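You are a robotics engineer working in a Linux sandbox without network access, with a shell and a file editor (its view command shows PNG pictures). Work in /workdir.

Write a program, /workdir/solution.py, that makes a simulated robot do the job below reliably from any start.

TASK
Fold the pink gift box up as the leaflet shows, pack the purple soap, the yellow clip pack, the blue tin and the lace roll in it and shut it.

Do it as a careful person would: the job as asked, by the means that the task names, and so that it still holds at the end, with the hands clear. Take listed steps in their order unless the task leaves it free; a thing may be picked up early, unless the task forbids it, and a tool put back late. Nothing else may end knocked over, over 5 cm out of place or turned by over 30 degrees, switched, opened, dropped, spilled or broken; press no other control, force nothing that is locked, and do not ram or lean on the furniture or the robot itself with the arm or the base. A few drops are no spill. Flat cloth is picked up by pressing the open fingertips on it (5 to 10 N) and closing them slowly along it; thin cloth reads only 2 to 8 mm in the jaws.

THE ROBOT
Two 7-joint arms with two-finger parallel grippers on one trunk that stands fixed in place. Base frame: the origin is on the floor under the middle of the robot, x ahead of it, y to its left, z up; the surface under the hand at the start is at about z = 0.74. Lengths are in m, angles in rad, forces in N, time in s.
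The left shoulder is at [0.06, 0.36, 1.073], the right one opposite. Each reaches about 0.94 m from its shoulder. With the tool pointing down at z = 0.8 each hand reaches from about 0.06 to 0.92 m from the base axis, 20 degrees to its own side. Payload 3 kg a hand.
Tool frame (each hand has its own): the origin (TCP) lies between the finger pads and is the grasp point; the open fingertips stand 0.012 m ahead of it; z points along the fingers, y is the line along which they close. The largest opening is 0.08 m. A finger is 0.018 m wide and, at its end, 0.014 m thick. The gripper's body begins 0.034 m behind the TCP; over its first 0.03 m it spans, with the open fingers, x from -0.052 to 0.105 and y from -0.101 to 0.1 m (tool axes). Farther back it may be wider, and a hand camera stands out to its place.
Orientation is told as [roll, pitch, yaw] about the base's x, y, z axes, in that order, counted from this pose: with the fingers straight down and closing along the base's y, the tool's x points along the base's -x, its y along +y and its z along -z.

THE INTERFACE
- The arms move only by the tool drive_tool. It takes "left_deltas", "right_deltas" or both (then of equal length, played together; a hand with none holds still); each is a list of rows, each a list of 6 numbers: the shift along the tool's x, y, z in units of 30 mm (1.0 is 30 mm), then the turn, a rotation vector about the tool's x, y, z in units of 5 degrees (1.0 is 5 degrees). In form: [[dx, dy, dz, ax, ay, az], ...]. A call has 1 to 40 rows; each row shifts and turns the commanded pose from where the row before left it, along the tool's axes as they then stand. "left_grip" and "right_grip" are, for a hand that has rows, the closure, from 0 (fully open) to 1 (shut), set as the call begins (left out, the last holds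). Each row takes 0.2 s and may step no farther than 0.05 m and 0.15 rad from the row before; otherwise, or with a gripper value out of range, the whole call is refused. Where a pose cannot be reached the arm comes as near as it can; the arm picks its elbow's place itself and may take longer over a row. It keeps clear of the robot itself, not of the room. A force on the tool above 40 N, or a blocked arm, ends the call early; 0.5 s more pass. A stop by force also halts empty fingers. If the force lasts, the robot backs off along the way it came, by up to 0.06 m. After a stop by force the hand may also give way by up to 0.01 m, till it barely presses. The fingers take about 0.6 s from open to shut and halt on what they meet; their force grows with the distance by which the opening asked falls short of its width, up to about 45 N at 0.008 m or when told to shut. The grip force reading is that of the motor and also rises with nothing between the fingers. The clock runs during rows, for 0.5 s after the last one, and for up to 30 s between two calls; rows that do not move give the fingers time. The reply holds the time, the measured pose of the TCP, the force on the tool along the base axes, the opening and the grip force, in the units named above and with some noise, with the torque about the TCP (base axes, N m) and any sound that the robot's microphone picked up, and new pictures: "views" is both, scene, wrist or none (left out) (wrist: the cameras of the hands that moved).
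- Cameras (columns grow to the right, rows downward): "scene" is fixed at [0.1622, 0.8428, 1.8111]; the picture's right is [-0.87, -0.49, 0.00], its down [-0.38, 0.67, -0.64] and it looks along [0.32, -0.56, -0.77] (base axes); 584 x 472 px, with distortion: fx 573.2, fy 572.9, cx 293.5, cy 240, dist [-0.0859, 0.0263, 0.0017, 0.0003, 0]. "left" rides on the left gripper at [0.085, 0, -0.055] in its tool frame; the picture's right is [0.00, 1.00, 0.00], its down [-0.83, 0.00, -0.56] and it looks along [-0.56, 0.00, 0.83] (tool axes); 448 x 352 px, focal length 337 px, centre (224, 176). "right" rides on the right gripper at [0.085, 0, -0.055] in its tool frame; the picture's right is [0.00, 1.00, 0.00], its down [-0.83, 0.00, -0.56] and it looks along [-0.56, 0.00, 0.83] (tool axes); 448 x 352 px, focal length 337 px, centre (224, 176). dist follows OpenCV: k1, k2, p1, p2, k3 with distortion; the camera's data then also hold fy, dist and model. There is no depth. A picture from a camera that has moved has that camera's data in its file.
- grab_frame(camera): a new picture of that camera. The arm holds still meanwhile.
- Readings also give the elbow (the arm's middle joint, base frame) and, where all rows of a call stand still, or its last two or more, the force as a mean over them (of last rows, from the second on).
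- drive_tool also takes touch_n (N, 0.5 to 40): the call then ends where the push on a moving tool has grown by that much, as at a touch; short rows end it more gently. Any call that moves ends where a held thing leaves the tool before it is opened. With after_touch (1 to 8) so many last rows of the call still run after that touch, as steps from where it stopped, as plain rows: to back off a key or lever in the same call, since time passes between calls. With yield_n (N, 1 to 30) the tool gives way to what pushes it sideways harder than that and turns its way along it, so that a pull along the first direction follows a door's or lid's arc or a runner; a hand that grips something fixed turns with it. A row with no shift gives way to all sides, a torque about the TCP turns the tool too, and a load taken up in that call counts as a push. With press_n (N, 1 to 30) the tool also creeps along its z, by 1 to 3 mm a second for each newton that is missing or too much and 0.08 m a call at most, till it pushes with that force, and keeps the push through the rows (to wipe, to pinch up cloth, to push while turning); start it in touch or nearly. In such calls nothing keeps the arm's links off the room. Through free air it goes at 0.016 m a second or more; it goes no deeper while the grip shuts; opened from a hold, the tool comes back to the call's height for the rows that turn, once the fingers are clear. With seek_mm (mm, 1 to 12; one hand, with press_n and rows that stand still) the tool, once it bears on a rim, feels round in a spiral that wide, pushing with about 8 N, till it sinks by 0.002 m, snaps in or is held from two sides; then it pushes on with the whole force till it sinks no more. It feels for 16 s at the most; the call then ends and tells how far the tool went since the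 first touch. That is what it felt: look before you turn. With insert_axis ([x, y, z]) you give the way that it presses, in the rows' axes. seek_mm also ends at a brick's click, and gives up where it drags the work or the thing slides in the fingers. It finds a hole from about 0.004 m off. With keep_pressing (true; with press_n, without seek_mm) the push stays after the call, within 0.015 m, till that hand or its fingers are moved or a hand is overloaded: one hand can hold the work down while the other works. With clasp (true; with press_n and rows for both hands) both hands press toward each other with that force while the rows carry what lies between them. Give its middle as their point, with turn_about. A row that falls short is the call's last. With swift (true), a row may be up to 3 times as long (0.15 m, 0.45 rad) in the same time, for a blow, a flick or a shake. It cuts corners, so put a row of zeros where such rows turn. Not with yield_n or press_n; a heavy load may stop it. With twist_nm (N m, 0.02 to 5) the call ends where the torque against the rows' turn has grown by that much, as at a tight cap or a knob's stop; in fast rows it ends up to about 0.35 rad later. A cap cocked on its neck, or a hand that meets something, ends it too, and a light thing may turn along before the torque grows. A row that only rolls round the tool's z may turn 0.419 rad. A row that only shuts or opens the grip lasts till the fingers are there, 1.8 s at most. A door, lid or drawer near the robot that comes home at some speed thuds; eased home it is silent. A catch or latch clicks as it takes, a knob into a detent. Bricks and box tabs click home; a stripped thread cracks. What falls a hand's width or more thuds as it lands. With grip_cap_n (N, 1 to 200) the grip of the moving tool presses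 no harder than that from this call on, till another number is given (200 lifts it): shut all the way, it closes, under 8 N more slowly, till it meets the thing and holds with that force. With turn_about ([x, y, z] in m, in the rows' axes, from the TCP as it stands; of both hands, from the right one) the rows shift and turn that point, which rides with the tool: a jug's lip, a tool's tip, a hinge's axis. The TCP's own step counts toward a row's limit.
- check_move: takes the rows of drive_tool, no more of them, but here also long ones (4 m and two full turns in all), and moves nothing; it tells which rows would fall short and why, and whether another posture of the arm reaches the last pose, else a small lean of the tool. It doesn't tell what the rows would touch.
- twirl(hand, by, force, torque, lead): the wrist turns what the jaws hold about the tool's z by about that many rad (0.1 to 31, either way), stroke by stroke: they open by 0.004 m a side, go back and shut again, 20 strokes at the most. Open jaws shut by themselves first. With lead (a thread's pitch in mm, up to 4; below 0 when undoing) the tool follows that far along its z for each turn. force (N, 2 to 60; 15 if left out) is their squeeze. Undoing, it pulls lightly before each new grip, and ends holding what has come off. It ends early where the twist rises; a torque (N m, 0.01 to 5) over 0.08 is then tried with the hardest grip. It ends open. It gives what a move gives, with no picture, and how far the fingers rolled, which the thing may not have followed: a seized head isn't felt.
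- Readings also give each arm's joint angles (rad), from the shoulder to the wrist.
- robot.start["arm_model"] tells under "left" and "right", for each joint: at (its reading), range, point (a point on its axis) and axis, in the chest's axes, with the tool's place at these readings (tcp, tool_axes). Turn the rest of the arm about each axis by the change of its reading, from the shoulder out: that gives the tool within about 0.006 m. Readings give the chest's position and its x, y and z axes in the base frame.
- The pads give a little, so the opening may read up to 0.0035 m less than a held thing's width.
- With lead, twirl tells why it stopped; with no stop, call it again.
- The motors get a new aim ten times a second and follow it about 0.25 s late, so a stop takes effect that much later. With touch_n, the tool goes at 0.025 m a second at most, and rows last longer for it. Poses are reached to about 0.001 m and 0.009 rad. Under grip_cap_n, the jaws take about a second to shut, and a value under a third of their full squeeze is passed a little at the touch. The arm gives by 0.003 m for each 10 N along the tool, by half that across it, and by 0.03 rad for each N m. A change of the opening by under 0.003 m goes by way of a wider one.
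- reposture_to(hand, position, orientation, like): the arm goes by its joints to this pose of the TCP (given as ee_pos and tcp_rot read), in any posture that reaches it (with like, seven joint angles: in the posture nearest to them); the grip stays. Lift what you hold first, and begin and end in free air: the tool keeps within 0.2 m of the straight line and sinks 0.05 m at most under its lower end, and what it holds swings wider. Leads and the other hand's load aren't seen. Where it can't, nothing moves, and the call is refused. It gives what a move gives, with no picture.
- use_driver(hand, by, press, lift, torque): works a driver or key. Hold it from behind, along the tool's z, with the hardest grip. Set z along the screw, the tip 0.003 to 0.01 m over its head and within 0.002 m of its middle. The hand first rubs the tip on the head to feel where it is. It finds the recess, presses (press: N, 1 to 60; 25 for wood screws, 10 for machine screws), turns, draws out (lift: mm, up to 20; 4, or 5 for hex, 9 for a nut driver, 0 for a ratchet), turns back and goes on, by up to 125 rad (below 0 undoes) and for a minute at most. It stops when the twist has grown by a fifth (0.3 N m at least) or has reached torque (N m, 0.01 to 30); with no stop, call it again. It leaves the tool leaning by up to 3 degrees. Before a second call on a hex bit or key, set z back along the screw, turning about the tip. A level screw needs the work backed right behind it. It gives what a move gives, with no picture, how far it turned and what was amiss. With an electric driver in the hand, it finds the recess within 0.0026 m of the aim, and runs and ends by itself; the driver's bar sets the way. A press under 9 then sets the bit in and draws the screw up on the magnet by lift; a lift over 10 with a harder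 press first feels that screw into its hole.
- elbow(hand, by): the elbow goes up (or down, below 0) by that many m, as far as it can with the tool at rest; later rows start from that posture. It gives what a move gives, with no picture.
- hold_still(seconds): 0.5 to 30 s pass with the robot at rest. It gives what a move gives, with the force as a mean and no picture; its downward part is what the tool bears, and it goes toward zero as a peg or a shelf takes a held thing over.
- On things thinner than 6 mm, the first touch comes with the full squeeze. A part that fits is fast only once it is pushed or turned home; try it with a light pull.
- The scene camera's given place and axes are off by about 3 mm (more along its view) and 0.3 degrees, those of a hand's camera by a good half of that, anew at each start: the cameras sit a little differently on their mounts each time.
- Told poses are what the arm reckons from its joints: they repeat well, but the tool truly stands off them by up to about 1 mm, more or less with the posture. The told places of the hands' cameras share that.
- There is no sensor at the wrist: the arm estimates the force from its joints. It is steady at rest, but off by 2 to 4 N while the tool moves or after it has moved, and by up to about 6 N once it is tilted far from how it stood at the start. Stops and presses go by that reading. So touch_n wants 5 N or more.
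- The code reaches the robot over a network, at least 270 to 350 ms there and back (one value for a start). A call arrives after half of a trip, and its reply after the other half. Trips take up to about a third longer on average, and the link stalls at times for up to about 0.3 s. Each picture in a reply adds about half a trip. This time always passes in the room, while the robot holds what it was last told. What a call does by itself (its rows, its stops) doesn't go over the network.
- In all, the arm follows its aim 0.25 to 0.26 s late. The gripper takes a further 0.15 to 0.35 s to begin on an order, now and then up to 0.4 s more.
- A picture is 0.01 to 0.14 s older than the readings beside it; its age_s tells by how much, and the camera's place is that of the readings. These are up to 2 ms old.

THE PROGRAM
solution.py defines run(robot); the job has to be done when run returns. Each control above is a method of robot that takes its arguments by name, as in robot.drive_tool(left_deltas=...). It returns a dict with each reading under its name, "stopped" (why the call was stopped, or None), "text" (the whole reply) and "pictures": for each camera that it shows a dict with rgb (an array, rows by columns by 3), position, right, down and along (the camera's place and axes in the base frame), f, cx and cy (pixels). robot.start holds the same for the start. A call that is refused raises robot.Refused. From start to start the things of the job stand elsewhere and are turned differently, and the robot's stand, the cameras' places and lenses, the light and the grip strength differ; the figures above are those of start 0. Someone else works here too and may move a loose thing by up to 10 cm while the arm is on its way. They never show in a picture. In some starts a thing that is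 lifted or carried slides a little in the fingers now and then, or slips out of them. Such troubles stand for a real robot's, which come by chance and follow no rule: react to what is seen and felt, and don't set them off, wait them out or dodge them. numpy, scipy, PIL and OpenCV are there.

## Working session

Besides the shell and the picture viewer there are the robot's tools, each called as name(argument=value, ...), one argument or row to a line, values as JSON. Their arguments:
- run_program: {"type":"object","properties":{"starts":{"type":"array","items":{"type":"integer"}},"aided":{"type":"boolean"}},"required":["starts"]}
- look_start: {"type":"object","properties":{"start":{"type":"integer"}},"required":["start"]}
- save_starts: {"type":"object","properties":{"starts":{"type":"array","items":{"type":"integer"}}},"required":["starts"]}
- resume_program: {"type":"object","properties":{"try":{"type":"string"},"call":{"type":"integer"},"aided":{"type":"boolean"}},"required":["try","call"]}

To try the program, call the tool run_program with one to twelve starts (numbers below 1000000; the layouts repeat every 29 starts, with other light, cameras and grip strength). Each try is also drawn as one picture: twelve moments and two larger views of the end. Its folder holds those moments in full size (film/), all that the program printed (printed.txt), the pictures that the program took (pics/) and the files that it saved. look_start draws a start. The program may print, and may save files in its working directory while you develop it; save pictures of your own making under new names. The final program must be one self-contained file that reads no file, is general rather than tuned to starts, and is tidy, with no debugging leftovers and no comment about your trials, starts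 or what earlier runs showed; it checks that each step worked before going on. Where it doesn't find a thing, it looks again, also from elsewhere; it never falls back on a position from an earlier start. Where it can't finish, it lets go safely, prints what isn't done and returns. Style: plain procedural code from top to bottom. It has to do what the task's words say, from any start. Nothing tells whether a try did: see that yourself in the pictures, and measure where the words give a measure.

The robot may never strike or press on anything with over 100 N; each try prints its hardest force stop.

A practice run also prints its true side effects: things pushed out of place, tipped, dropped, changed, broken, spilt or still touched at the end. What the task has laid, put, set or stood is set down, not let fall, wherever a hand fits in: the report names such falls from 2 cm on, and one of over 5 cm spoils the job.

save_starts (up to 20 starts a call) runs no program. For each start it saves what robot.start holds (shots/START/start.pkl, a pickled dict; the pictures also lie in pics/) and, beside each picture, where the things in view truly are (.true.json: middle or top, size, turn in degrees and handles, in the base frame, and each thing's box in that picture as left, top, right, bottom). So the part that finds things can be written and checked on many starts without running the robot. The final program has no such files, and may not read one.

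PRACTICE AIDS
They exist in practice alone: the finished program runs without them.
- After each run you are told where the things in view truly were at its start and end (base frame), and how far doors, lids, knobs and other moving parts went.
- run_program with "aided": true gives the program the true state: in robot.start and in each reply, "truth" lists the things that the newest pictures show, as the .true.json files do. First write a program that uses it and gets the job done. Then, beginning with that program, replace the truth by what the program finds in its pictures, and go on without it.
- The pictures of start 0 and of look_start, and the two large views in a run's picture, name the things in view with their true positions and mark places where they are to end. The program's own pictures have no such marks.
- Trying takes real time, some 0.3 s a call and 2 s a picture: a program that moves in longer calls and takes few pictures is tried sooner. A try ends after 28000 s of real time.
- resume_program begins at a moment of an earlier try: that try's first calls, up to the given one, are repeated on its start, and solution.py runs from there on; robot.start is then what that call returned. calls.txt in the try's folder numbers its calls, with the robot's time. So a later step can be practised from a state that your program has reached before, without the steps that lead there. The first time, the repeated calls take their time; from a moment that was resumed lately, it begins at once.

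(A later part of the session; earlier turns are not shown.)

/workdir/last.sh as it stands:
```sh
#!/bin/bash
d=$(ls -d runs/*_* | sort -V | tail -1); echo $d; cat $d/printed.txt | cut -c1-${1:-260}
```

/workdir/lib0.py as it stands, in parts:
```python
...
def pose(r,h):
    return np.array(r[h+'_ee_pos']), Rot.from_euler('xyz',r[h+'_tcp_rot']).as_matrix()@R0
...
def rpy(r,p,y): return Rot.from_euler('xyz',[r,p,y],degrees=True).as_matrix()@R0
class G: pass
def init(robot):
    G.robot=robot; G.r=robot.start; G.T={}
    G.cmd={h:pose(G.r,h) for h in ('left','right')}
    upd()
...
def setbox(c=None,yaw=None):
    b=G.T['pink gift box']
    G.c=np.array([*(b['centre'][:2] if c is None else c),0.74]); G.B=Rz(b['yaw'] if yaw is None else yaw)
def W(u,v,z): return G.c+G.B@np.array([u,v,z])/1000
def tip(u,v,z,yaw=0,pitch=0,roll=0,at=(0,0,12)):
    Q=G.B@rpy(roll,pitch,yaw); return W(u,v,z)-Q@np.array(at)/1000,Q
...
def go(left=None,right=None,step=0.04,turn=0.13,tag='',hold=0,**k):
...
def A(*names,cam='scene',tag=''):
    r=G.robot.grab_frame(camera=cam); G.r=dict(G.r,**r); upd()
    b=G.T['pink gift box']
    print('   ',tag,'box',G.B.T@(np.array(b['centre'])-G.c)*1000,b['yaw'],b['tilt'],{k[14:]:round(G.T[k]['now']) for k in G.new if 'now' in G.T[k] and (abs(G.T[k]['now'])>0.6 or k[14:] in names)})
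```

```bash
cd /workdir; ./last.sh 500 | head -44 | grep -v '^\.\.\.'
```

```text
runs/009_start2
 t=3.5 | l [-59.6   0.2  99.9] F[-1.7  1.  -1.5] o0.0 | r [164.9   0.1 100.6] F[0.3 0.2 1.1] o0.0
 t=5.0 | l [-75.4   0.2   7.8] F[-1.7  1.2 -1. ] o0.0 | r [156.6   0.6   7.3] F[-0.6  0.2  1.1] o0.0
 t=7.3 | l [-74.8   0.5   2.9] F[-3.2 -7.5 22.1] o0.0 | r [155.9  -0.1   1.1] F[-0.3 -0.2  0.3] o0.0
 t=9.3 | l [-75.1   1.    2.9] F[-2.9 -6.5 22.5] o0.0 | r [150.3   0.5   0.2] F[8.4 0.3 2.7] o0.0
 t=10.9 | l [-75.3   1.1   3.1] F[-3.  -5.9 21.9] o0.0 | r [149.6   0.2   7.1] F[ 7.5  0.8 -0.8] o0.0
     box [-0.2  1.   1. ] -102.0 0 {'right side': 8}
 t=12.9 | l [-75.6   1.4   3.1] F[-4.3 -5.2 20.7] o0.0 | r [147.7  -0.   14.8] F[ 9.7  0.3 -0.8] o0.0
     box [-0.2  1.   1. ] -102.0 0 {'right side': 16}
 t=15.6 | l [-75.8   1.7   3.1] F[-4.5 -4.9 20.4] o0.0 | r [137.    0.6  33.8] F[10.  -0.5  4.4] o0.0
     box [-0.2  1.   1. ] -102.0 0 {'right side': 40}
 t=19.1 | l [-75.8   1.8   3.1] F[-3.1 -4.5 20.8] o0.0 | r [100.5   0.2  42.8] F[1.8 0.5 0.9] o0.0
     box [-0.4  2.   1. ] -102.0 0 {'right side': 17}
fold 100 t=21.7 | l [-75.7   1.8   3.1] F[-3.3 -3.5 21.6] o0.0 | r [93.6  0.2 39.9] F[ 0.7 -0.1  0.4] o0.0
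     box [-0.4  2.   1. ] -102.0 0 {'right side': 17}
fold 105 t=24.0 | l [-75.7   1.9   3.1] F[-3.4 -3.4 21.4] o0.0 | r [90.4  0.3 39.4] F[ 1.  -0.2 -0.2] o0.0
     box [-0.4  2.   1. ] -102.0 0 {'right side': 17}
release t=27.5 | l [-75.6   1.9   3.1] F[-3.7 -4.7 21.1] o0.0 | r [159.9   0.2  40.8] F[-0.  -0.3  0.2] o0.0
     box [-0.4  2.   1. ] -102.0 0 {'right side': 17}
 t=30.2 | l [-75.6   2.    3.1] F[-2.4 -3.4 19.9] o0.0 | r [93.3  0.  40.1] F[ 0.5 -0.1  0.7] o0.0
fold 110 t=32.2 | l [-75.6   2.    3.2] F[-2.7 -3.5 20.5] o0.0 | r [86.8  0.5 38.4] F[ 0.3 -1.   0.4] o0.0
     box [-0.4  2.   1. ] -102.0 0 {'right side': 17}
fold 115 t=34.5 | l [-75.5   2.    3.2] F[-3.3 -3.5 20.4] o0.0 | r [84.  -0.2 37.1] F[-0.3 -0.1  0.5] o0.0
     box [-0.4  2.   1. ] -102.0 0 {'right side': 17}
fold 120 t=36.9 | l [-75.5   2.    3.2] F[-3.4 -3.5 19.8] o0.0 | r [80.7  0.4 34.8] F[0.4 0.3 0.6] o0.0
     box [-0.4  2.   1. ] -102.0 0 {'right side': 17}
release t=40.6 | l [-75.4   2.2   3.2] F[-2.2 -3.1 20.1] o0.0 | r [160.3  -0.5  40.4] F[-0.2  0.9  0.7] o0.0
     box [-0.4  2.   1. ] -102.0 0 {'right side': 17}
 t=43.5 | l [-75.4   2.2   3.2] F[-3.  -2.5 20.4] o0.0 | r [86.9  0.7 38.2] F[1.  0.4 0.3] o0.0
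fold 130 t=45.9 | l [-75.5   2.1   3. ] F[-2.8 -2.2 19. ] o0.0 | r [75.3  1.  31.3] F[0.2 0.9 0.7] o0.0
     box [-0.4  2.   1. ] -102.0 0 {'right side': 17}
release t=49.8 | l [-75.5   2.1   3. ] F[-3.3 -1.3 20.3] o0.0 | r [160.1   0.1  40.4] F[-0.6 -0.2  0.4] o0.0
     box [-0.4  2.   1. ] -102.0 0 {'right side': 17}
 t=52.9 | l [-75.4   2.2   3. ] F[-4.2 -0.5 19.8] o0.0 | r [81.   0.3 35.2] F[-1.   0.4  0.3] o0.0
fold 140 t=55.3 | l [-75.4   2.2   3. ] F[-5.  -0.6 20.4] o0.0 | r [69.9  0.2 26.5] F[-0.1 -0.   1.3] o0.0
     box [-0.4  2.   1. ] -102.0 0 {'right side': 17}
release t=59.5 | l [-75.3   2.2   3. ] F[-3.8 -1.1 21.2] o0.0 | r [160.4  -0.5  40.7] F[-0.3  0.6  0. ] o0.0
     box [-0.4  2.   1. ] -102.0 0 {'right side': 17}
 t=62.8 | l [-75.3   2.3   3. ] F[-3.5 -1.9 20.2] o0.0 | r [74.9  0.3 31.2] F[0.1 1.3 0.5] o0.0
fold 150 t=65.2 | l [-75.3   2.3   3. ] F[-3.3 -2.  20. ] o0.0 | r [66.3  0.4 20.8] F[0.5 0.7 1. ] o0.0
     box [-0.4  2.   1. ] -102.0 0 {'right side': 17}
release t=69.5 | l [-75.2   2.3   3. ] F[-2.6 -2.4 18.9] o0.0 | r [160.3  -0.2  40.1] F[-0.   0.1  0.5] o0.0
     box [0.6 2.2 1. ] -102.0 0 {'right side': 17}
 t=73.0 | l [-75.2   2.3   3. ] F[-1.8 -3.5 18.9] o0.0 | r [69.8  0.3 26. ] F[ 0.2 -0.8  1.3] o0.0
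```

```bash
cd /workdir; cat > e1.py <<'E'
def run(robot):
    init(robot); setbox()
    def arc(a,r=49.0,k=1): return tip(91.5+9+r*np.cos(np.radians(a)),0,0.3+k*r*np.sin(np.radians(a)),180,0)
    go(left=tip(-60,0,100,0,0),right=tip(165,0,100,180,0),left_grip=1,right_grip=1)
    go(left=tip(-75,0,8,0,0),right=tip(156,0,8,180,0))
    go(left=tip(-75,0,-6,0,0),right=tip(156,0,0.3,180,0),step=0.003,hold=2)
    go(right=tip(146.5,0,0.3,180,0),step=0.003,hold=2)
    go(right=[arc(a,46,.9) for a in range(5,21,5)],step=0.005,hold=0)
    go(right=[arc(a,46,.85) for a in range(25,46,5)],step=0.005,hold=0); A()
    go(right=[arc(a,47,.85) for a in range(50,91,5)],step=0.005,hold=0); A()
    for a in (100,105,110,115,120,130,140,150):
        r=go(right=arc(a,40),step=0.003,hold=3,tag=f'fold {a}'); A()
        if r['stopped']: break
        if a in (105,120,130,140,150):
            go(right=[arc(b,40) for b in range(a,89,-10)]+[tip(120,0,30,180,0),tip(160,0,30,180,0)],step=0.01,hold=2,tag='release'); A()
            go(right=[tip(135,0,25,180,0),tip(120,0,33,180,0)]+[arc(b,40) for b in range(90,a,10)],step=0.01)
    go(right=[tip(100,0,40,180,0),tip(160,0,40,180,0)],step=0.01,hold=2,tag='release'); A()
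E
cat lib0.py e1.py > solution.py
```

```text
(no output)
```

run_program(
  starts=[2],
  aided=true,
)

```text
start 2: the program ran to its end; ended at 77 s after 42 calls; force stops 0; side effects: gift box is still touched; picture: runs/010_start2/film.png
truly, at the start (base frame, m): pink gift box middle [0.531, 0.086, 0.741], turned -102.0 degrees; purple soap middle [0.638, -0.267, 0.757], turned 89.0 degrees; pink gift box inside top [0.533, 0.085, 0.743], turned -102.0 degrees; yellow clip pack middle [0.64, -0.183, 0.756], turned 89.0 degrees; blue tin middle [0.731, -0.184, 0.757], turned 89.0 degrees; lace roll middle [0.729, -0.268, 0.757], turned 89.0 degrees; pink gift box left back ear middle [0.644, 0.18, 0.741], turned to 0.0 degrees (shut 90.0, open 0.0); pink gift box left lid wing middle [0.729, 0.151, 0.741], turned to 0.0 degrees (shut 90.0, open 0.0); pink gift box back wall middle [0.62, 0.067, 0.741], turned to -0.0 degrees (shut 90.0, open 0.0); pink gift box left side middle [0.555, 0.199, 0.741], turned to 0.0 degrees (shut 90.0, open 0.0); pink gift box lid middle [0.704, 0.049, 0.741], turned to -0.0 degrees (shut 90.0, open 0.0); board of goods middle [0.682, -0.226, 0.744], turned 89.0 degrees; pink gift box right side middle [0.507, -0.028, 0.741], turned to 0.0 degrees (shut 90.0, open 0.0); pink gift box lid flap middle [0.784, 0.032, 0.741], turned to 0.0 degrees (shut 90.0, open 0.0); pink gift box left front ear middle [0.465, 0.218, 0.741], turned to -0.0 degrees (shut 90.0, open 0.0); pink gift box right back ear middle [0.596, -0.047, 0.741], turned to 0.0 degrees (shut 90.0, open 0.0)
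truly, at the end (base frame, m): pink gift box middle [0.534, 0.086, 0.741], turned -102.0 degrees; pink gift box left side middle [0.558, 0.2, 0.742], turned to 0.1 degrees (shut 90.0, open 0.0); pink gift box right side middle [0.514, -0.006, 0.766], turned to 84.0 degrees (shut 90.0, open 0.0); pink gift box left back ear middle [0.647, 0.181, 0.742], turned to 0.1 degrees (shut 90.0, open 0.0); pink gift box left front ear middle [0.467, 0.219, 0.742], turned to 0.0 degrees (shut 90.0, open 0.0); pink gift box right front ear middle [0.423, 0.008, 0.765], turned to -10.6 degrees (shut 90.0, open 0.0); pink gift box right back ear middle [0.602, -0.029, 0.765], turned to -10.6 degrees (shut 90.0, open 0.0); pink gift box back wall middle [0.623, 0.067, 0.742], turned to 0.1 degrees (shut 90.0, open 0.0); pink gift box front wall middle [0.445, 0.105, 0.742], turned to 0.0 degrees (shut 90.0, open 0.0); pink gift box wall top middle [0.417, 0.111, 0.742], turned to -0.0 degrees (shut 90.0, open 0.0); pink gift box inner wall middle [0.39, 0.117, 0.742], turned to -0.0 degrees (shut 90.0, open 0.0); pink gift box left lid wing middle [0.732, 0.152, 0.742], turned to 0.0 degrees (shut 90.0, open 0.0); pink gift box lid middle [0.707, 0.049, 0.742], turned to -0.1 degrees (shut 90.0, open 0.0); pink gift box right lid wing middle [0.688, -0.054, 0.742], turned to -0.0 degrees (shut 90.0, open 0.0); board of goods middle [0.682, -0.226, 0.744], turned 89.0 degrees; pink gift box lid flap middle [0.787, 0.033, 0.742], turned to 0.0 degrees (shut 90.0, open 0.0)
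truly, parts that move: pink gift box left back ear turns from 90 (shut) to 0 (open) degrees: 0 at the start, 0 to 0.1 on the way, 0.1 at the end; pink gift box left lid wing turns from 90 (shut) to 0 (open) degrees: 0 at the start, 0 to 0 on the way, 0 at the end; pink gift box back wall turns from 90 (shut) to 0 (open) degrees: -0 at the start, -0 to 0.1 on the way, 0.1 at the end; pink gift box left side turns from 90 (shut) to 0 (open) degrees: 0 at the start, 0 to 0.1 on the way, 0.1 at the end; pink gift box lid turns from 90 (shut) to 0 (open) degrees: -0 at the start, -0.1 to -0 on the way, -0.1 at the end; pink gift box right side turns from 90 (shut) to 0 (open) degrees: 0 at the start, 0 to 147 on the way, 84 at the end; pink gift box lid flap turns from 90 (shut) to 0 (open) degrees: 0 at the start, 0 to 0 on the way, 0 at the end; pink gift box left front ear turns from 90 (shut) to 0 (open) degrees: -0 at the start, -0 to -0 on the way, 0 at the end
.6  2.7  1. ] -102.0 0 {'right side': 45}
 t=27.4 | l [-76.2   2.5   3.1] F[-6.  -3.6 19.6] o0.0 | r [94.1  0.  39.9] F[ 3.8 -0.6  0.7] o0.0
fold 110 t=29.4 | l [-76.2   2.6   3.1] F[-5.9 -3.2 19.3] o0.0 | r [88.1  0.5 38.4] F[3.9 0.4 1.3] o0.0
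     box [-1.6  2.7  1. ] -102.0 0 {'right side': 110}
fold 115 t=31.8 | l [-76.2   2.6   3.1] F[-5.3 -3.3 19.6] o0.0 | r [84.1  0.4 37.4] F[ 3.4 -0.4  1. ] o0.0
     box [-1.6  2.7  1. ] -102.0 0 {'right side': 116}
fold 120 t=34.0 | l [-76.1   2.6   3.1] F[-5.8 -3.8 19.6] o0.0 | r [81.5  0.5 35.3] F[ 2.7 -0.8  0.8] o0.0
     box [-1.6  2.7  1. ] -102.0 0 {'right side': 120}
release t=38.2 | l [-76.    2.6   3.1] F[-6.1 -2.3 19.2] o0.0 | r [160.3  -0.   29.8] F[-0.5  0.3  0.8] o0.0
     box [-1.6  2.7  1. ] -102.0 0 {'right side': 68}
 t=41.4 | l [-76.1   2.6   3.1] F[-4.  -1.3 20.4] o0.0 | r [87.7 -0.1 38.3] F[ 2.3 -0.   1.2] o0.0
fold 130 t=43.9 | l [-76.    2.6   3.1] F[-5.1 -0.8 20.2] o0.0 | r [75.9  0.4 31. ] F[3.  0.6 1.5] o0.0
     box [-1.6  2.7  1. ] -102.0 0 {'right side': 131}
release t=48.3 | l [-75.9   2.6   3.1] F[-5.6  0.5 20.1] o0.0 | r [159.9  -0.   30.2] F[-0.6  0.3  1.1] o0.0
     box [-1.6  2.7  1. ] -102.0 0 {'right side': 74}
 t=51.9 | l [-75.8   2.7   3.1] F[-6.4 -0.7 20. ] o0.0 | r [82.   0.1 34.9] F[ 2.9 -0.6  1.1] o0.0
fold 140 t=54.3 | l [-75.8   2.7   3.1] F[-6.8  0.1 19. ] o0.0 | r [72.2  0.5 27.3] F[ 5.6 -0.9  5.1] o0.0
     box [-1.6  2.7  1. ] -102.0 0 {'right side': 140, 'right front ear': -10, 'right back ear': -10}
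release t=58.8 | l [-75.7   2.8   3.1] F[-4.8 -0.6 20.1] o0.0 | r [160.3   0.4  29.8] F[ 0.7 -0.3  0.6] o0.0
     box [-0.6  2.9  1. ] -102.0 0 {'right side': 79}
 t=62.4 | l [-75.6   2.8   3.1] F[-4.6 -1.5 19.8] o0.0 | r [75.7  0.6 31. ] F[1.6 1.2 1.4] o0.0
fold 150 t=64.9 | l [-75.7   2.8   3.1] F[-4.9 -1.  18.8] o0.0 | r [68.9  0.6 23.5] F[ 8.3 -1.8 10.7] o0.0
     box [-0.6  2.9  1. ] -102.0 0 {'right side': 147, 'right front ear': -28, 'right back ear': -28}
release t=69.5 | l [-75.6   2.8   3.1] F[-4.2 -1.7 19.1] o0.0 | r [160.9   0.2  29.8] F[-0.   0.1  0.6] o0.0
     box [-0.6  2.9  1. ] -102.0 0 {'right side': 84, 'right front ear': -10, 'right back ear': -10}
 t=73.4 | l [-75.8   3.1   3.1] F[-3.6 -1.7 17.9] o0.0 | r [72.1  0.7 26.9] F[4.3 1.2 4.1] o0.0
release t=76.6 | l [-75.8   3.1   3.1] F[-4.8 -1.  17.7] o0.0 | r [160.5  -0.1  40.1] F[-1.  -0.9  1.1] o0.0
     box [-0.6  2.9  1. ] -102.0 0 {'right side': 84, 'right front ear': -11, 'right back ear': -11}
```

```bash
cd /workdir; ./last.sh 500 | head -22 | tail -19
```

```text
 t=7.1 | l [-74.7   1.    2.7] F[-3.2 -7.8 21.1] o0.0 | r [156.2   0.4   0.7] F[-0.1 -0.4  0.7] o0.0
 t=9.1 | l [-74.9   1.7   3.2] F[-2.5 -5.3 21.4] o0.0 | r [150.3   0.3   0.5] F[ 9.1 -0.3  3.2] o0.0
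 t=10.8 | l [-75.3   1.9   3.1] F[-4.3 -4.  20.7] o0.0 | r [148.1   0.3  13.6] F[10.4  0.7 -1.5] o0.0
 t=12.6 | l [-76.5   2.3   3.1] F[-6.6 -2.6 18.5] o0.0 | r [139.3   0.6  29.1] F[15.9 -1.   6.5] o0.0
     box [-1.4  1.7  1. ] -102.0 0 {'right side': 35}
 t=15.7 | l [-76.6   2.4   3.1] F[-6.3 -1.5 18. ] o0.0 | r [98.9  1.  49.6] F[ 2.4 -1.5 19.5] o0.0
     box [-1.6  2.7  1. ] -102.0 0 {'right side': 90}
fold 100 t=18.3 | l [-76.6   2.4   3.1] F[-5.2 -1.8 18.4] o0.0 | r [90.2  1.1 48.7] F[ 0.4 -0.2 17.1] o0.0
     box [-1.6  2.7  1. ] -102.0 0 {'right side': 101}
fold 105 t=20.6 | l [-76.5   2.4   3.1] F[-5.4 -1.5 19.2] o0.0 | r [87.   1.1 48.1] F[-1.3  0.3 16.8] o0.0
     box [-1.6  2.7  1. ] -102.0 0 {'right side': 105}
release t=24.3 | l [-76.4   2.4   3.1] F[-6.  -2.3 19.3] o0.0 | r [160.    0.3  30.5] F[ 0.   0.4 -0.3] o0.0
     box [-1.6  2.7  1. ] -102.0 0 {'right side': 45}
 t=27.4 | l [-76.2   2.5   3.1] F[-6.  -3.6 19.6] o0.0 | r [94.1  0.  39.9] F[ 3.8 -0.6  0.7] o0.0
fold 110 t=29.4 | l [-76.2   2.6   3.1] F[-5.9 -3.2 19.3] o0.0 | r [88.1  0.5 38.4] F[3.9 0.4 1.3] o0.0
     box [-1.6  2.7  1. ] -102.0 0 {'right side': 110}
fold 115 t=31.8 | l [-76.2   2.6   3.1] F[-5.3 -3.3 19.6] o0.0 | r [84.1  0.4 37.4] F[ 3.4 -0.4  1. ] o0.0
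     box [-1.6  2.7  1. ] -102.0 0 {'right side': 116}
fold 120 t=34.0 | l [-76.1   2.6   3.1] F[-5.8 -3.8 19.6] o0.0 | r [81.5  0.5 35.3] F[ 2.7 -0.8  0.8] o0.0
```

```bash
cd /workdir
cat > e1.py <<'E'
def run(robot):
    init(robot); G.c=np.array([0.5,-0.2,0.74]); G.B=np.eye(3)
    import itertools
    # hull guess in the tool frame (mm)
    H=np.array([(x,y,12) for x in (-9,9) for y in (-14,14)]+[(x,y,-34) for x in (-32,32) for y in (-104,104)]+[(105,y,-34) for y in (-20,20)]+[(-52,0,-60),(-60,0,-120),(110,0,-70)],float)
    G.c=np.array([0.52,0.5,0.74])
    go(left=tip(0,0,120),left_grip=1)
    out=[]
    for pitch,roll in [(0,0),(3,0),(8,0),(15,0),(30,0),(45,0),(55,0),(62,0),(70,0),(-3,0),(-8,0),(-15,0),(-24,0),(-30,0),(-40,0),(0,3),(0,8),(0,15),(0,24),(0,30),(0,40),(0,-8),(0,-24),(0,-30),(0,-40),(30,20),(30,30),(45,20),(30,-30)]:
        Q=rpy(roll,pitch,0); low=-(H@Q.T)[:,2].min()
        p=W(0,0,low+3)
        go(left=[(p+[0,0,0.03],Q),(p,Q)],hold=1)
        go(left=(p-[0,0,0.05],Q),step=0.002,touch_n=5)
        q,R=pose(G.r,'left'); d=-R[2]
        out.append((pitch,roll,d,(q[2]-0.7404)*1000,low,G.r['left_wrist_force']))
        go(left=(q+[0,0,0.04],Q))
    for o in out: print('R',o[0],o[1],np.round(o[2],3).tolist(),round(o[3],1),round(o[4],1))
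    print('.'*2500)
E
sed -i "s/    print('.'\*2500)/    print(' '*2500+'.')/" e1.py; cat lib0.py e1.py > solution.py
```

```text
(no output)
```

run_program(
  starts=[2],
)

```text
start 2: the program ran to its end; ended at 151 s after 88 calls; force stops 1, the hardest at 40 N; side effects: none; picture: runs/011_start2/film.png
truly, at the start (base frame, m): pink gift box middle [0.531, 0.086, 0.741], turned -102.0 degrees; purple soap middle [0.638, -0.267, 0.757], turned 89.0 degrees; pink gift box inside top [0.533, 0.085, 0.743], turned -102.0 degrees; yellow clip pack middle [0.64, -0.183, 0.756], turned 89.0 degrees; blue tin middle [0.731, -0.184, 0.757], turned 89.0 degrees; lace roll middle [0.729, -0.268, 0.757], turned 89.0 degrees; pink gift box left back ear middle [0.644, 0.18, 0.741], turned to 0.0 degrees (shut 90.0, open 0.0); pink gift box left lid wing middle [0.729, 0.151, 0.741], turned to 0.0 degrees (shut 90.0, open 0.0); pink gift box back wall middle [0.62, 0.067, 0.741], turned to -0.0 degrees (shut 90.0, open 0.0); pink gift box left side middle [0.555, 0.199, 0.741], turned to 0.0 degrees (shut 90.0, open 0.0); pink gift box lid middle [0.704, 0.049, 0.741], turned to -0.0 degrees (shut 90.0, open 0.0); board of goods middle [0.682, -0.226, 0.744], turned 89.0 degrees; pink gift box right side middle [0.507, -0.028, 0.741], turned to 0.0 degrees (shut 90.0, open 0.0); pink gift box lid flap middle [0.784, 0.032, 0.741], turned to 0.0 degrees (shut 90.0, open 0.0); pink gift box left front ear middle [0.465, 0.218, 0.741], turned to -0.0 degrees (shut 90.0, open 0.0); pink gift box right back ear middle [0.596, -0.047, 0.741], turned to 0.0 degrees (shut 90.0, open 0.0)
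truly, at the end (base frame, m): pink gift box middle [0.531, 0.086, 0.741], turned -102.0 degrees; purple soap middle [0.638, -0.267, 0.757], turned 89.0 degrees; yellow clip pack middle [0.64, -0.183, 0.756], turned 89.0 degrees; blue tin middle [0.731, -0.184, 0.757], turned 89.0 degrees; lace roll middle [0.729, -0.268, 0.757], turned 89.0 degrees; pink gift box left side middle [0.555, 0.199, 0.741], turned to 0.0 degrees (shut 90.0, open 0.0); pink gift box left back ear middle [0.644, 0.18, 0.741], turned to 0.0 degrees (shut 90.0, open 0.0); board of goods middle [0.682, -0.226, 0.744], turned 89.0 degrees; pink gift box right side middle [0.507, -0.028, 0.741], turned to 0.0 degrees (shut 90.0, open 0.0); pink gift box right back ear middle [0.596, -0.047, 0.741], turned to 0.0 degrees (shut 90.0, open 0.0); pink gift box left lid wing middle [0.729, 0.151, 0.741], turned to 0.0 degrees (shut 90.0, open 0.0); pink gift box right lid wing middle [0.686, -0.055, 0.741], turned to 0.0 degrees (shut 90.0, open 0.0); purple sock middle [0.946, 0.508, 0.758], its own corners (two of the hem, then the upper outer ends) [[0.892, 0.477, 0.743], [0.998, 0.526, 0.741], [0.964, 0.542, 0.742], [0.951, 0.543, 0.747]], the middle of its top edge [0.966, 0.52, 0.791], 38% lying open; small pink lace top middle [0.951, 0.377, 0.771], its own corners (two of the hem, then the upper outer ends) [[0.967, 0.451, 0.75], [1.016, 0.285, 0.742], [0.947, 0.352, 0.741], [0.933, 0.373, 0.741]], the middle of its top edge [1.012, 0.347, 0.742], 15% lying open; pink gift box back wall middle [0.62, 0.067, 0.741], turned to -0.0 degrees (shut 90.0, open 0.0)
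truly, parts that move: pink gift box left back ear turns from 90 (shut) to 0 (open) degrees: 0 at the start, 0 to 0 on the way, 0 at the end; pink gift box left lid wing turns from 90 (shut) to 0 (open) degrees: 0 at the start, 0 to 0 on the way, 0 at the end; pink gift box back wall turns from 90 (shut) to 0 (open) degrees: -0 at the start, -0 to -0 on the way, -0 at the end; pink gift box left side turns from 90 (shut) to 0 (open) degrees: 0 at the start, 0 to 0 on the way, 0 at the end; pink gift box lid turns from 90 (shut) to 0 (open) degrees: -0 at the start, -0 to -0 on the way, -0 at the end; pink gift box right side turns from 90 (shut) to 0 (open) degrees: 0 at the start, 0 to 0 on the way, 0 at the end; pink gift box lid flap turns from 90 (shut) to 0 (open) degrees: 0 at the start, 0 to 0 on the way, 0 at the end; pink gift box left front ear turns from 90 (shut) to 0 (open) degrees: -0 at the start, -0 to -0 on the way, -0 at the end
                                                                                                                                                                                                                                                                                                                                                                                                                                                                                                                                                                                                                                                                                                                                                                                                                                                                                                                                                                                                                                                                                                                                                                                                                                                                                                                                                                                                                                                                                              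                                                                                                                                                                                                                                                                                                                                                                                                                                                                                                                                                                                                                                                                                                                                                                                                                                                                                                                                                                                                                                                                                                    .
```

```bash
cd /workdir; ./last.sh 500 | grep "^R"
```

```text
R 0 0 [0.0, -0.002, 1.0] 12.0 12.0
R 3 0 [-0.051, 0.005, 0.999] 12.5 12.5
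R 8 0 [-0.138, -0.004, 0.99] 13.3 13.1
R 15 0 [-0.264, 0.002, 0.965] 13.9 13.9
R 30 0 [-0.499, -0.002, 0.867] 14.8 14.9
R 45 0 [-0.708, 0.001, 0.706] 14.7 14.8
R 55 0 [-0.814, 0.001, 0.581] 16.0 14.3
R 62 0 [-0.885, -0.0, 0.465] 24.8 17.7
R 70 0 [-0.936, -0.0, 0.352] 32.5 28.3
R -3 0 [0.038, -0.0, 0.999] 12.4 12.5
R -8 0 [0.14, 0.0, 0.99] 13.2 13.1
R -15 0 [0.261, 0.002, 0.965] 13.9 13.9
R -24 0 [0.401, -0.004, 0.916] 14.2 14.6
R -30 0 [0.501, 0.006, 0.865] 14.8 23.1
R -40 0 [0.555, 0.017, 0.832] 35.5 41.4
R 0 3 [-0.112, -0.033, 0.993] 13.3 12.7
R 0 8 [0.004, -0.136, 0.991] 13.9 13.8
R 0 15 [0.002, -0.262, 0.965] 15.4 15.2
R 0 24 [-0.001, -0.403, 0.915] 16.7 16.7
R 0 30 [-0.007, -0.503, 0.864] 17.6 22.6
R 0 40 [0.002, -0.642, 0.767] 32.1 40.8
R 0 -8 [-0.0, 0.14, 0.99] 13.8 13.8
R 0 -24 [0.004, 0.403, 0.915] 16.7 16.7
R 0 -30 [0.0, 0.499, 0.866] 17.3 22.6
R 0 -40 [-0.004, 0.637, 0.771] 32.5 40.8
R 30 20 [-0.501, -0.29, 0.815] 18.2 19.1
R 30 30 [-0.496, -0.43, 0.754] 20.2 35.5
R 45 20 [-0.706, -0.248, 0.663] 17.4 25.2
R 30 -30 [-0.499, 0.432, 0.751] 20.3 35.5
```

```bash
cd /workdir
cat > e1.py <<'E'
def run(robot):
    init(robot); G.c=np.array([0.5,0.0,0.74]); G.B=np.eye(3)
    pics=[]
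    go(left=tip(0,170,330,-60),right=tip(0,-150,330,90,-50),left_grip=1,right_grip=0)
    for yaw,g in ((0,1),(-90,1),(-90,0),(90,0),(45,0)):
        go(left=tip(0,170,300,yaw),left_grip=g,hold=3)
        p=robot.grab_frame(camera='right')['pictures']['right']; pics.append((p,pose(G.r,'left')))
    pickle.dump(pics,open('pics.pkl','wb'))
E
cat lib0.py e1.py > solution.py
```

```text
(no output)
```

run_program(
  starts=[2],
  aided=true,
)

```text
start 2: the program ran to its end; ended at 25 s after 11 calls; force stops 0; side effects: none; picture: runs/012_start2/film.png
truly, at the start (base frame, m): pink gift box middle [0.531, 0.086, 0.741], turned -102.0 degrees; purple soap middle [0.638, -0.267, 0.757], turned 89.0 degrees; pink gift box inside top [0.533, 0.085, 0.743], turned -102.0 degrees; yellow clip pack middle [0.64, -0.183, 0.756], turned 89.0 degrees; blue tin middle [0.731, -0.184, 0.757], turned 89.0 degrees; lace roll middle [0.729, -0.268, 0.757], turned 89.0 degrees; pink gift box left back ear middle [0.644, 0.18, 0.741], turned to 0.0 degrees (shut 90.0, open 0.0); pink gift box left lid wing middle [0.729, 0.151, 0.741], turned to 0.0 degrees (shut 90.0, open 0.0); pink gift box back wall middle [0.62, 0.067, 0.741], turned to -0.0 degrees (shut 90.0, open 0.0); pink gift box left side middle [0.555, 0.199, 0.741], turned to 0.0 degrees (shut 90.0, open 0.0); pink gift box lid middle [0.704, 0.049, 0.741], turned to -0.0 degrees (shut 90.0, open 0.0); board of goods middle [0.682, -0.226, 0.744], turned 89.0 degrees; pink gift box right side middle [0.507, -0.028, 0.741], turned to 0.0 degrees (shut 90.0, open 0.0); pink gift box lid flap middle [0.784, 0.032, 0.741], turned to 0.0 degrees (shut 90.0, open 0.0); pink gift box left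 front ear middle [0.465, 0.218, 0.741], turned to -0.0 degrees (shut 90.0, open 0.0); pink gift box right back ear middle [0.596, -0.047, 0.741], turned to 0.0 degrees (shut 90.0, open 0.0)
truly, at the end (base frame, m): pink gift box middle [0.531, 0.086, 0.741], turned -102.0 degrees; purple soap middle [0.638, -0.267, 0.757], turned 89.0 degrees; pink gift box inside top [0.533, 0.085, 0.743], turned -102.0 degrees; yellow clip pack middle [0.64, -0.183, 0.756], turned 89.0 degrees; lace roll middle [0.729, -0.268, 0.757], turned 89.0 degrees; pink gift box left front ear middle [0.465, 0.218, 0.741], turned to -0.0 degrees (shut 90.0, open 0.0); pink gift box left side middle [0.555, 0.199, 0.741], turned to 0.0 degrees (shut 90.0, open 0.0); pink gift box front wall middle [0.442, 0.105, 0.741], turned to -0.0 degrees (shut 90.0, open 0.0); pink gift box wall top middle [0.414, 0.11, 0.741], turned to -0.0 degrees (shut 90.0, open 0.0); pink gift box inner wall middle [0.388, 0.116, 0.741], turned to -0.0 degrees (shut 90.0, open 0.0); pink gift box left back ear middle [0.644, 0.18, 0.741], turned to 0.0 degrees (shut 90.0, open 0.0); pink gift box back wall middle [0.62, 0.067, 0.741], turned to -0.0 degrees (shut 90.0, open 0.0); pink gift box right side middle [0.507, -0.028, 0.741], turned to 0.0 degrees (shut 90.0, open 0.0); pink gift box right front ear middle [0.417, -0.009, 0.741], turned to -0.0 degrees (shut 90.0, open 0.0); pink gift box right back ear middle [0.596, -0.047, 0.741], turned to 0.0 degrees (shut 90.0, open 0.0); pink gift box left lid wing middle [0.729, 0.151, 0.741], turned to 0.0 degrees (shut 90.0, open 0.0)
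truly, parts that move: pink gift box left back ear turns from 90 (shut) to 0 (open) degrees: 0 at the start, 0 to 0 on the way, 0 at the end; pink gift box left lid wing turns from 90 (shut) to 0 (open) degrees: 0 at the start, 0 to 0 on the way, 0 at the end; pink gift box back wall turns from 90 (shut) to 0 (open) degrees: -0 at the start, -0 to -0 on the way, -0 at the end; pink gift box left side turns from 90 (shut) to 0 (open) degrees: 0 at the start, 0 to 0 on the way, 0 at the end; pink gift box lid turns from 90 (shut) to 0 (open) degrees: -0 at the start, -0 to -0 on the way, -0 at the end; pink gift box right side turns from 90 (shut) to 0 (open) degrees: 0 at the start, 0 to 0 on the way, 0 at the end; pink gift box lid flap turns from 90 (shut) to 0 (open) degrees: 0 at the start, 0 to 0 on the way, 0 at the end; pink gift box left front ear turns from 90 (shut) to 0 (open) degrees: -0 at the start, -0 to -0 on the way, -0 at the end
 t=3.5 | l [  0.4 169.3 330.1] F[ 1.6  1.2 -2.7] o0.0 | r [  -0.1 -151.2  330.6] F[ 0.   0.8 -0.3] o80.0
 t=6.7 | l [  0.5 169.7 300. ] F[1.1 0.7 0. ] o0.0 | r [  -0.1 -151.2  330.4] F[ 0.3  1.1 -1.3] o80.0
 t=11.2 | l [  0.2 169.3 300.2] F[ 1.5  2.1 -2.5] o0.0 | r [  -0.1 -151.2  330.4] F[ 0.2  1.4 -1.3] o80.0
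 t=13.8 | l [  0.3 169.3 300.2] F[ 1.3  2.3 -3. ] o80.0 | r [  -0.1 -151.2  330.4] F[ 0.2  1.3 -1.5] o80.0
 t=20.8 | l [  0.3 170.  300. ] F[ 0.9  0.9 -0.4] o80.0 | r [  -0.1 -151.2  330.4] F[ 0.2  1.2 -0.4] o80.0
 t=24.0 | l [  0.2 170.  300. ] F[-0.3  1.3 -1.8] o80.0 | r [  -0.1 -151.2  330.4] F[-0.2  0.9 -0.6] o80.0
```

```bash
cd /workdir; cat > tmp/h.py <<'E'
import pickle,cv2,numpy as np,glob
d=sorted(glob.glob('runs/*_*'))[-1]
P=pickle.load(open(d+'/pics.pkl','rb'))
def proj(c,X):
    d=X-np.array(c['position']); z=d@c['along']; return np.stack([c['cx']+c['f']*(d@c['right'])/z, c['cy']+c['f']*(d@c['down'])/z],-1)
ims=[]
for k,(c,(p,R)) in enumerate(P):
    im=cv2.resize(c['rgb'][:,:,::-1],None,fx=2,fy=2,interpolation=cv2.INTER_CUBIC)
    ax=0 if k==0 else 1
    for a in range(-120,121,20):
        for z in range(-200,21,20):
            X=np.zeros(3);X[ax]=a;X[2]=z
            q=proj(c,p+R@X/1000)*2+0.5
            cv2.circle(im,(int(q[0]),int(q[1])),2,(0,0,255) if a==0 or z==0 else (0,255,0),-1)
    ims.append(im[::-1,::-1])
cv2.imwrite('tmp/m0.png',np.vstack([np.hstack([ims[0],ims[1]]),np.hstack([ims[3],ims[4]])]))
E
python3 tmp/h.py
```

```text
(no output)
```

View /workdir/tmp/m0.png

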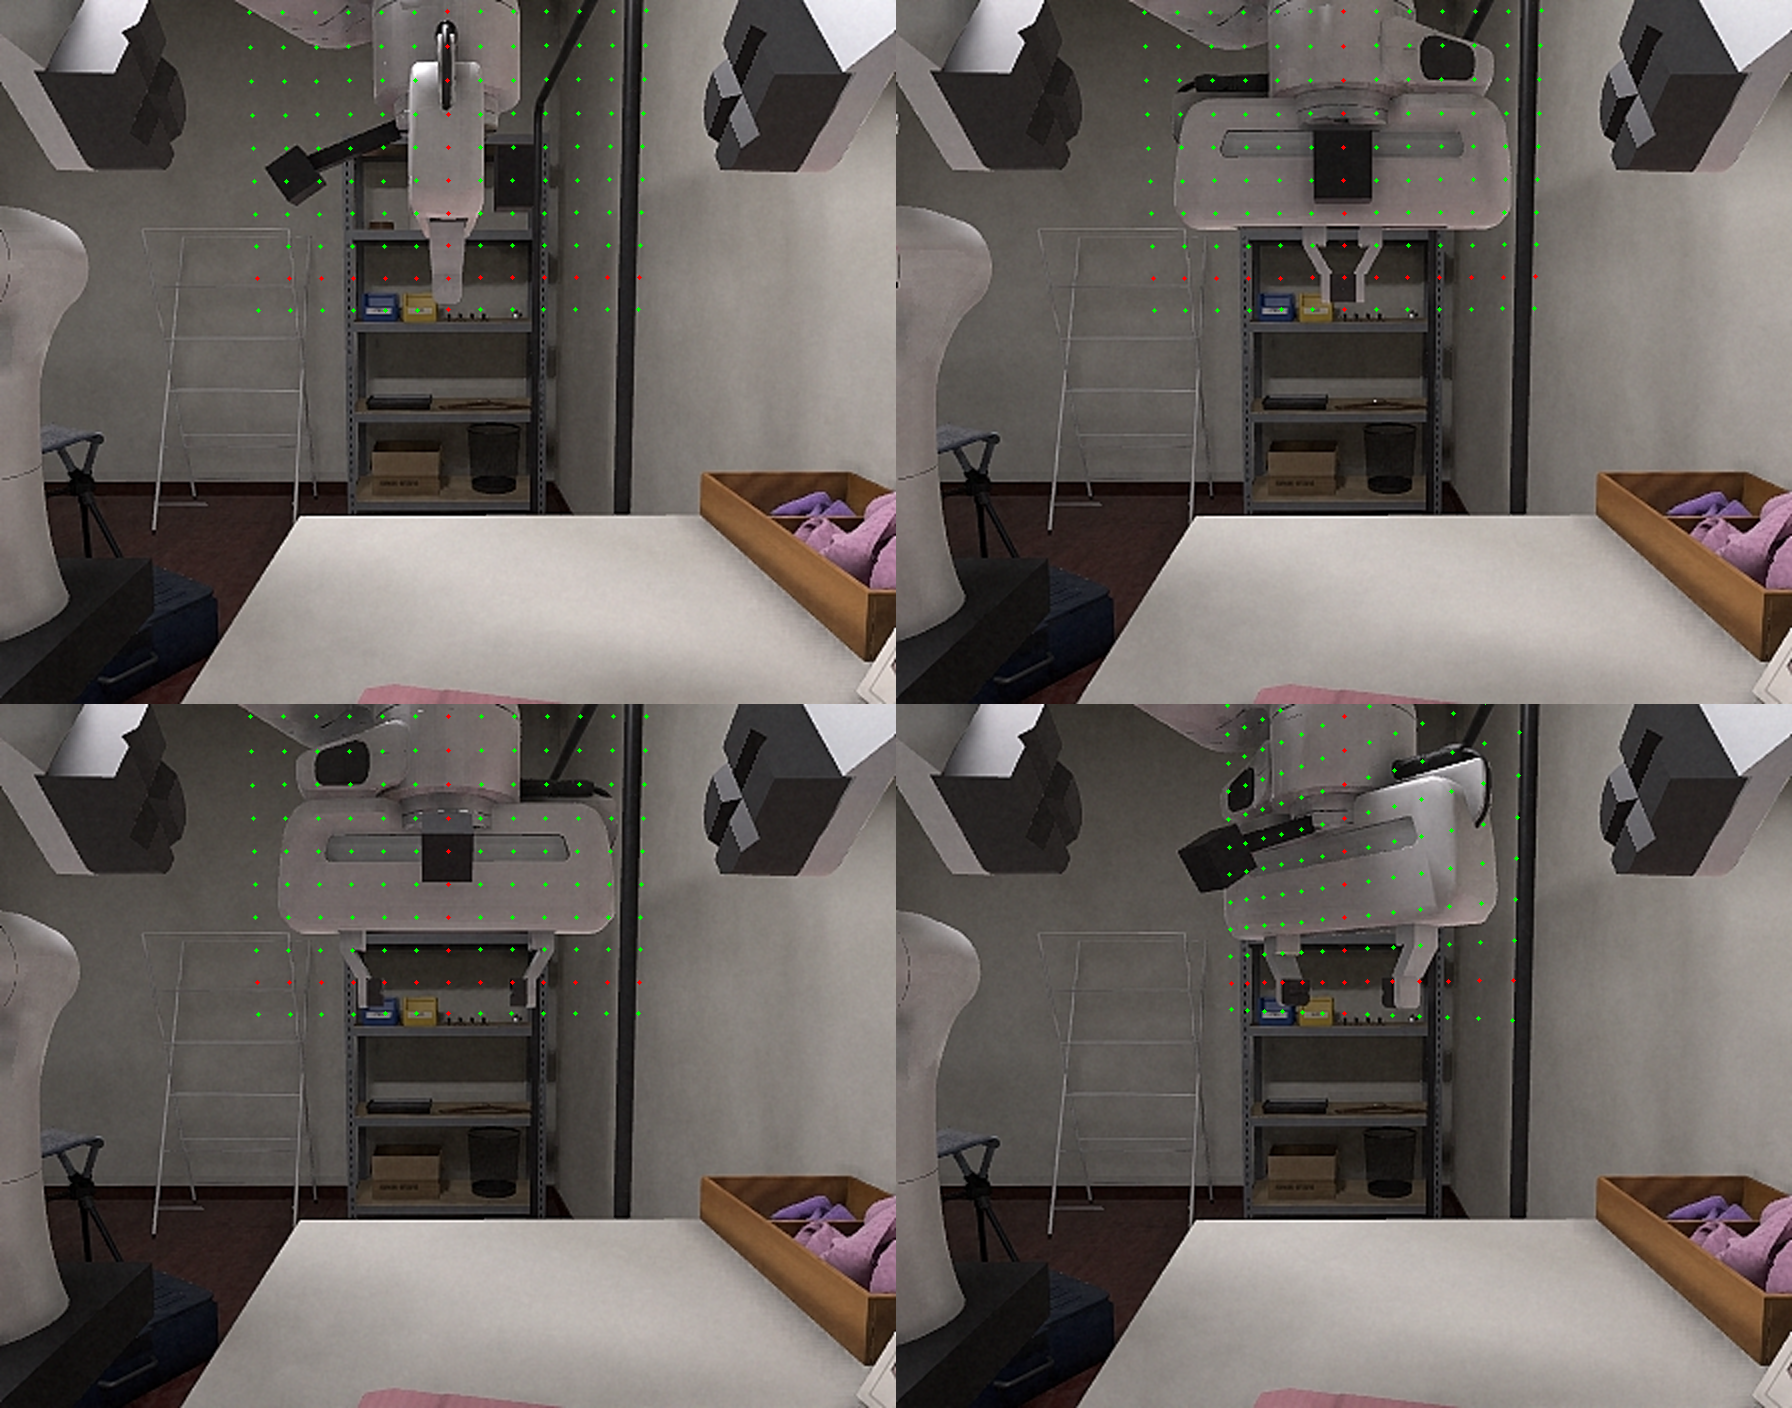

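```bash
cd /workdir
cat > tmp/top.py <<'E'
import pickle,cv2,numpy as np,json
def proj(c,X):
    d=X-np.array(c['position']); z=d@np.array(c['along']); x=(d@np.array(c['right']))/z; y=(d@np.array(c['down']))/z
    bad=(z<0.05)|(x*x+y*y>1.2)
    if 'dist' in c:
        k1,k2,p1,p2,k3=c['dist']; r=x*x+y*y; s=1+k1*r+k2*r*r+k3*r**3
        x,y=x*s+2*p1*x*y+p2*(r+2*x*x), y*s+p1*(r+2*y*y)+2*p2*x*y
    return np.where(bad[...,None],-9,np.stack([c['cx']+c['f']*x, c['cy']+c.get('fy',c['f'])*y],-1))
s=0.0035
x,y=np.meshgrid(np.arange(1.0,0.2,-s),np.arange(0.6,-0.5,-s),indexing='ij')
ims=[]
for i in range(29):
    c=pickle.load(open(f'shots/{i}/start.pkl','rb'))['pictures']['scene']
    if c.get('model')!='radial': print(i,{k:v for k,v in c.items() if k!='rgb'})
    uv=proj(c,np.stack([x,y,0*x+0.742],-1)).astype(np.float32)
    im=cv2.remap(c['rgb'][:,:,::-1],uv[...,0],uv[...,1],cv2.INTER_LINEAR)
    for gx in (0.3,0.5,0.8): cv2.line(im,(0,int((1-gx)/s)),(400,int((1-gx)/s)),(0,255,255))
    cv2.line(im,(int(0.6/s),0),(int(0.6/s),400),(0,255,255))
    for sy in (.36,-.36): cv2.circle(im,(int((0.6-sy)/s),int(0.94/s)),int(0.79/s),(255,128,0))
    cv2.putText(im,str(i),(5,20),0,0.7,(0,0,255),2); ims.append(im)
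ims.append(im*0)
cv2.imwrite('tmp/m0.png',np.vstack([np.hstack(ims[r*5:r*5+5]) for r in range(6)]))
E
python3 tmp/top.py
```

```text
(no output)
```

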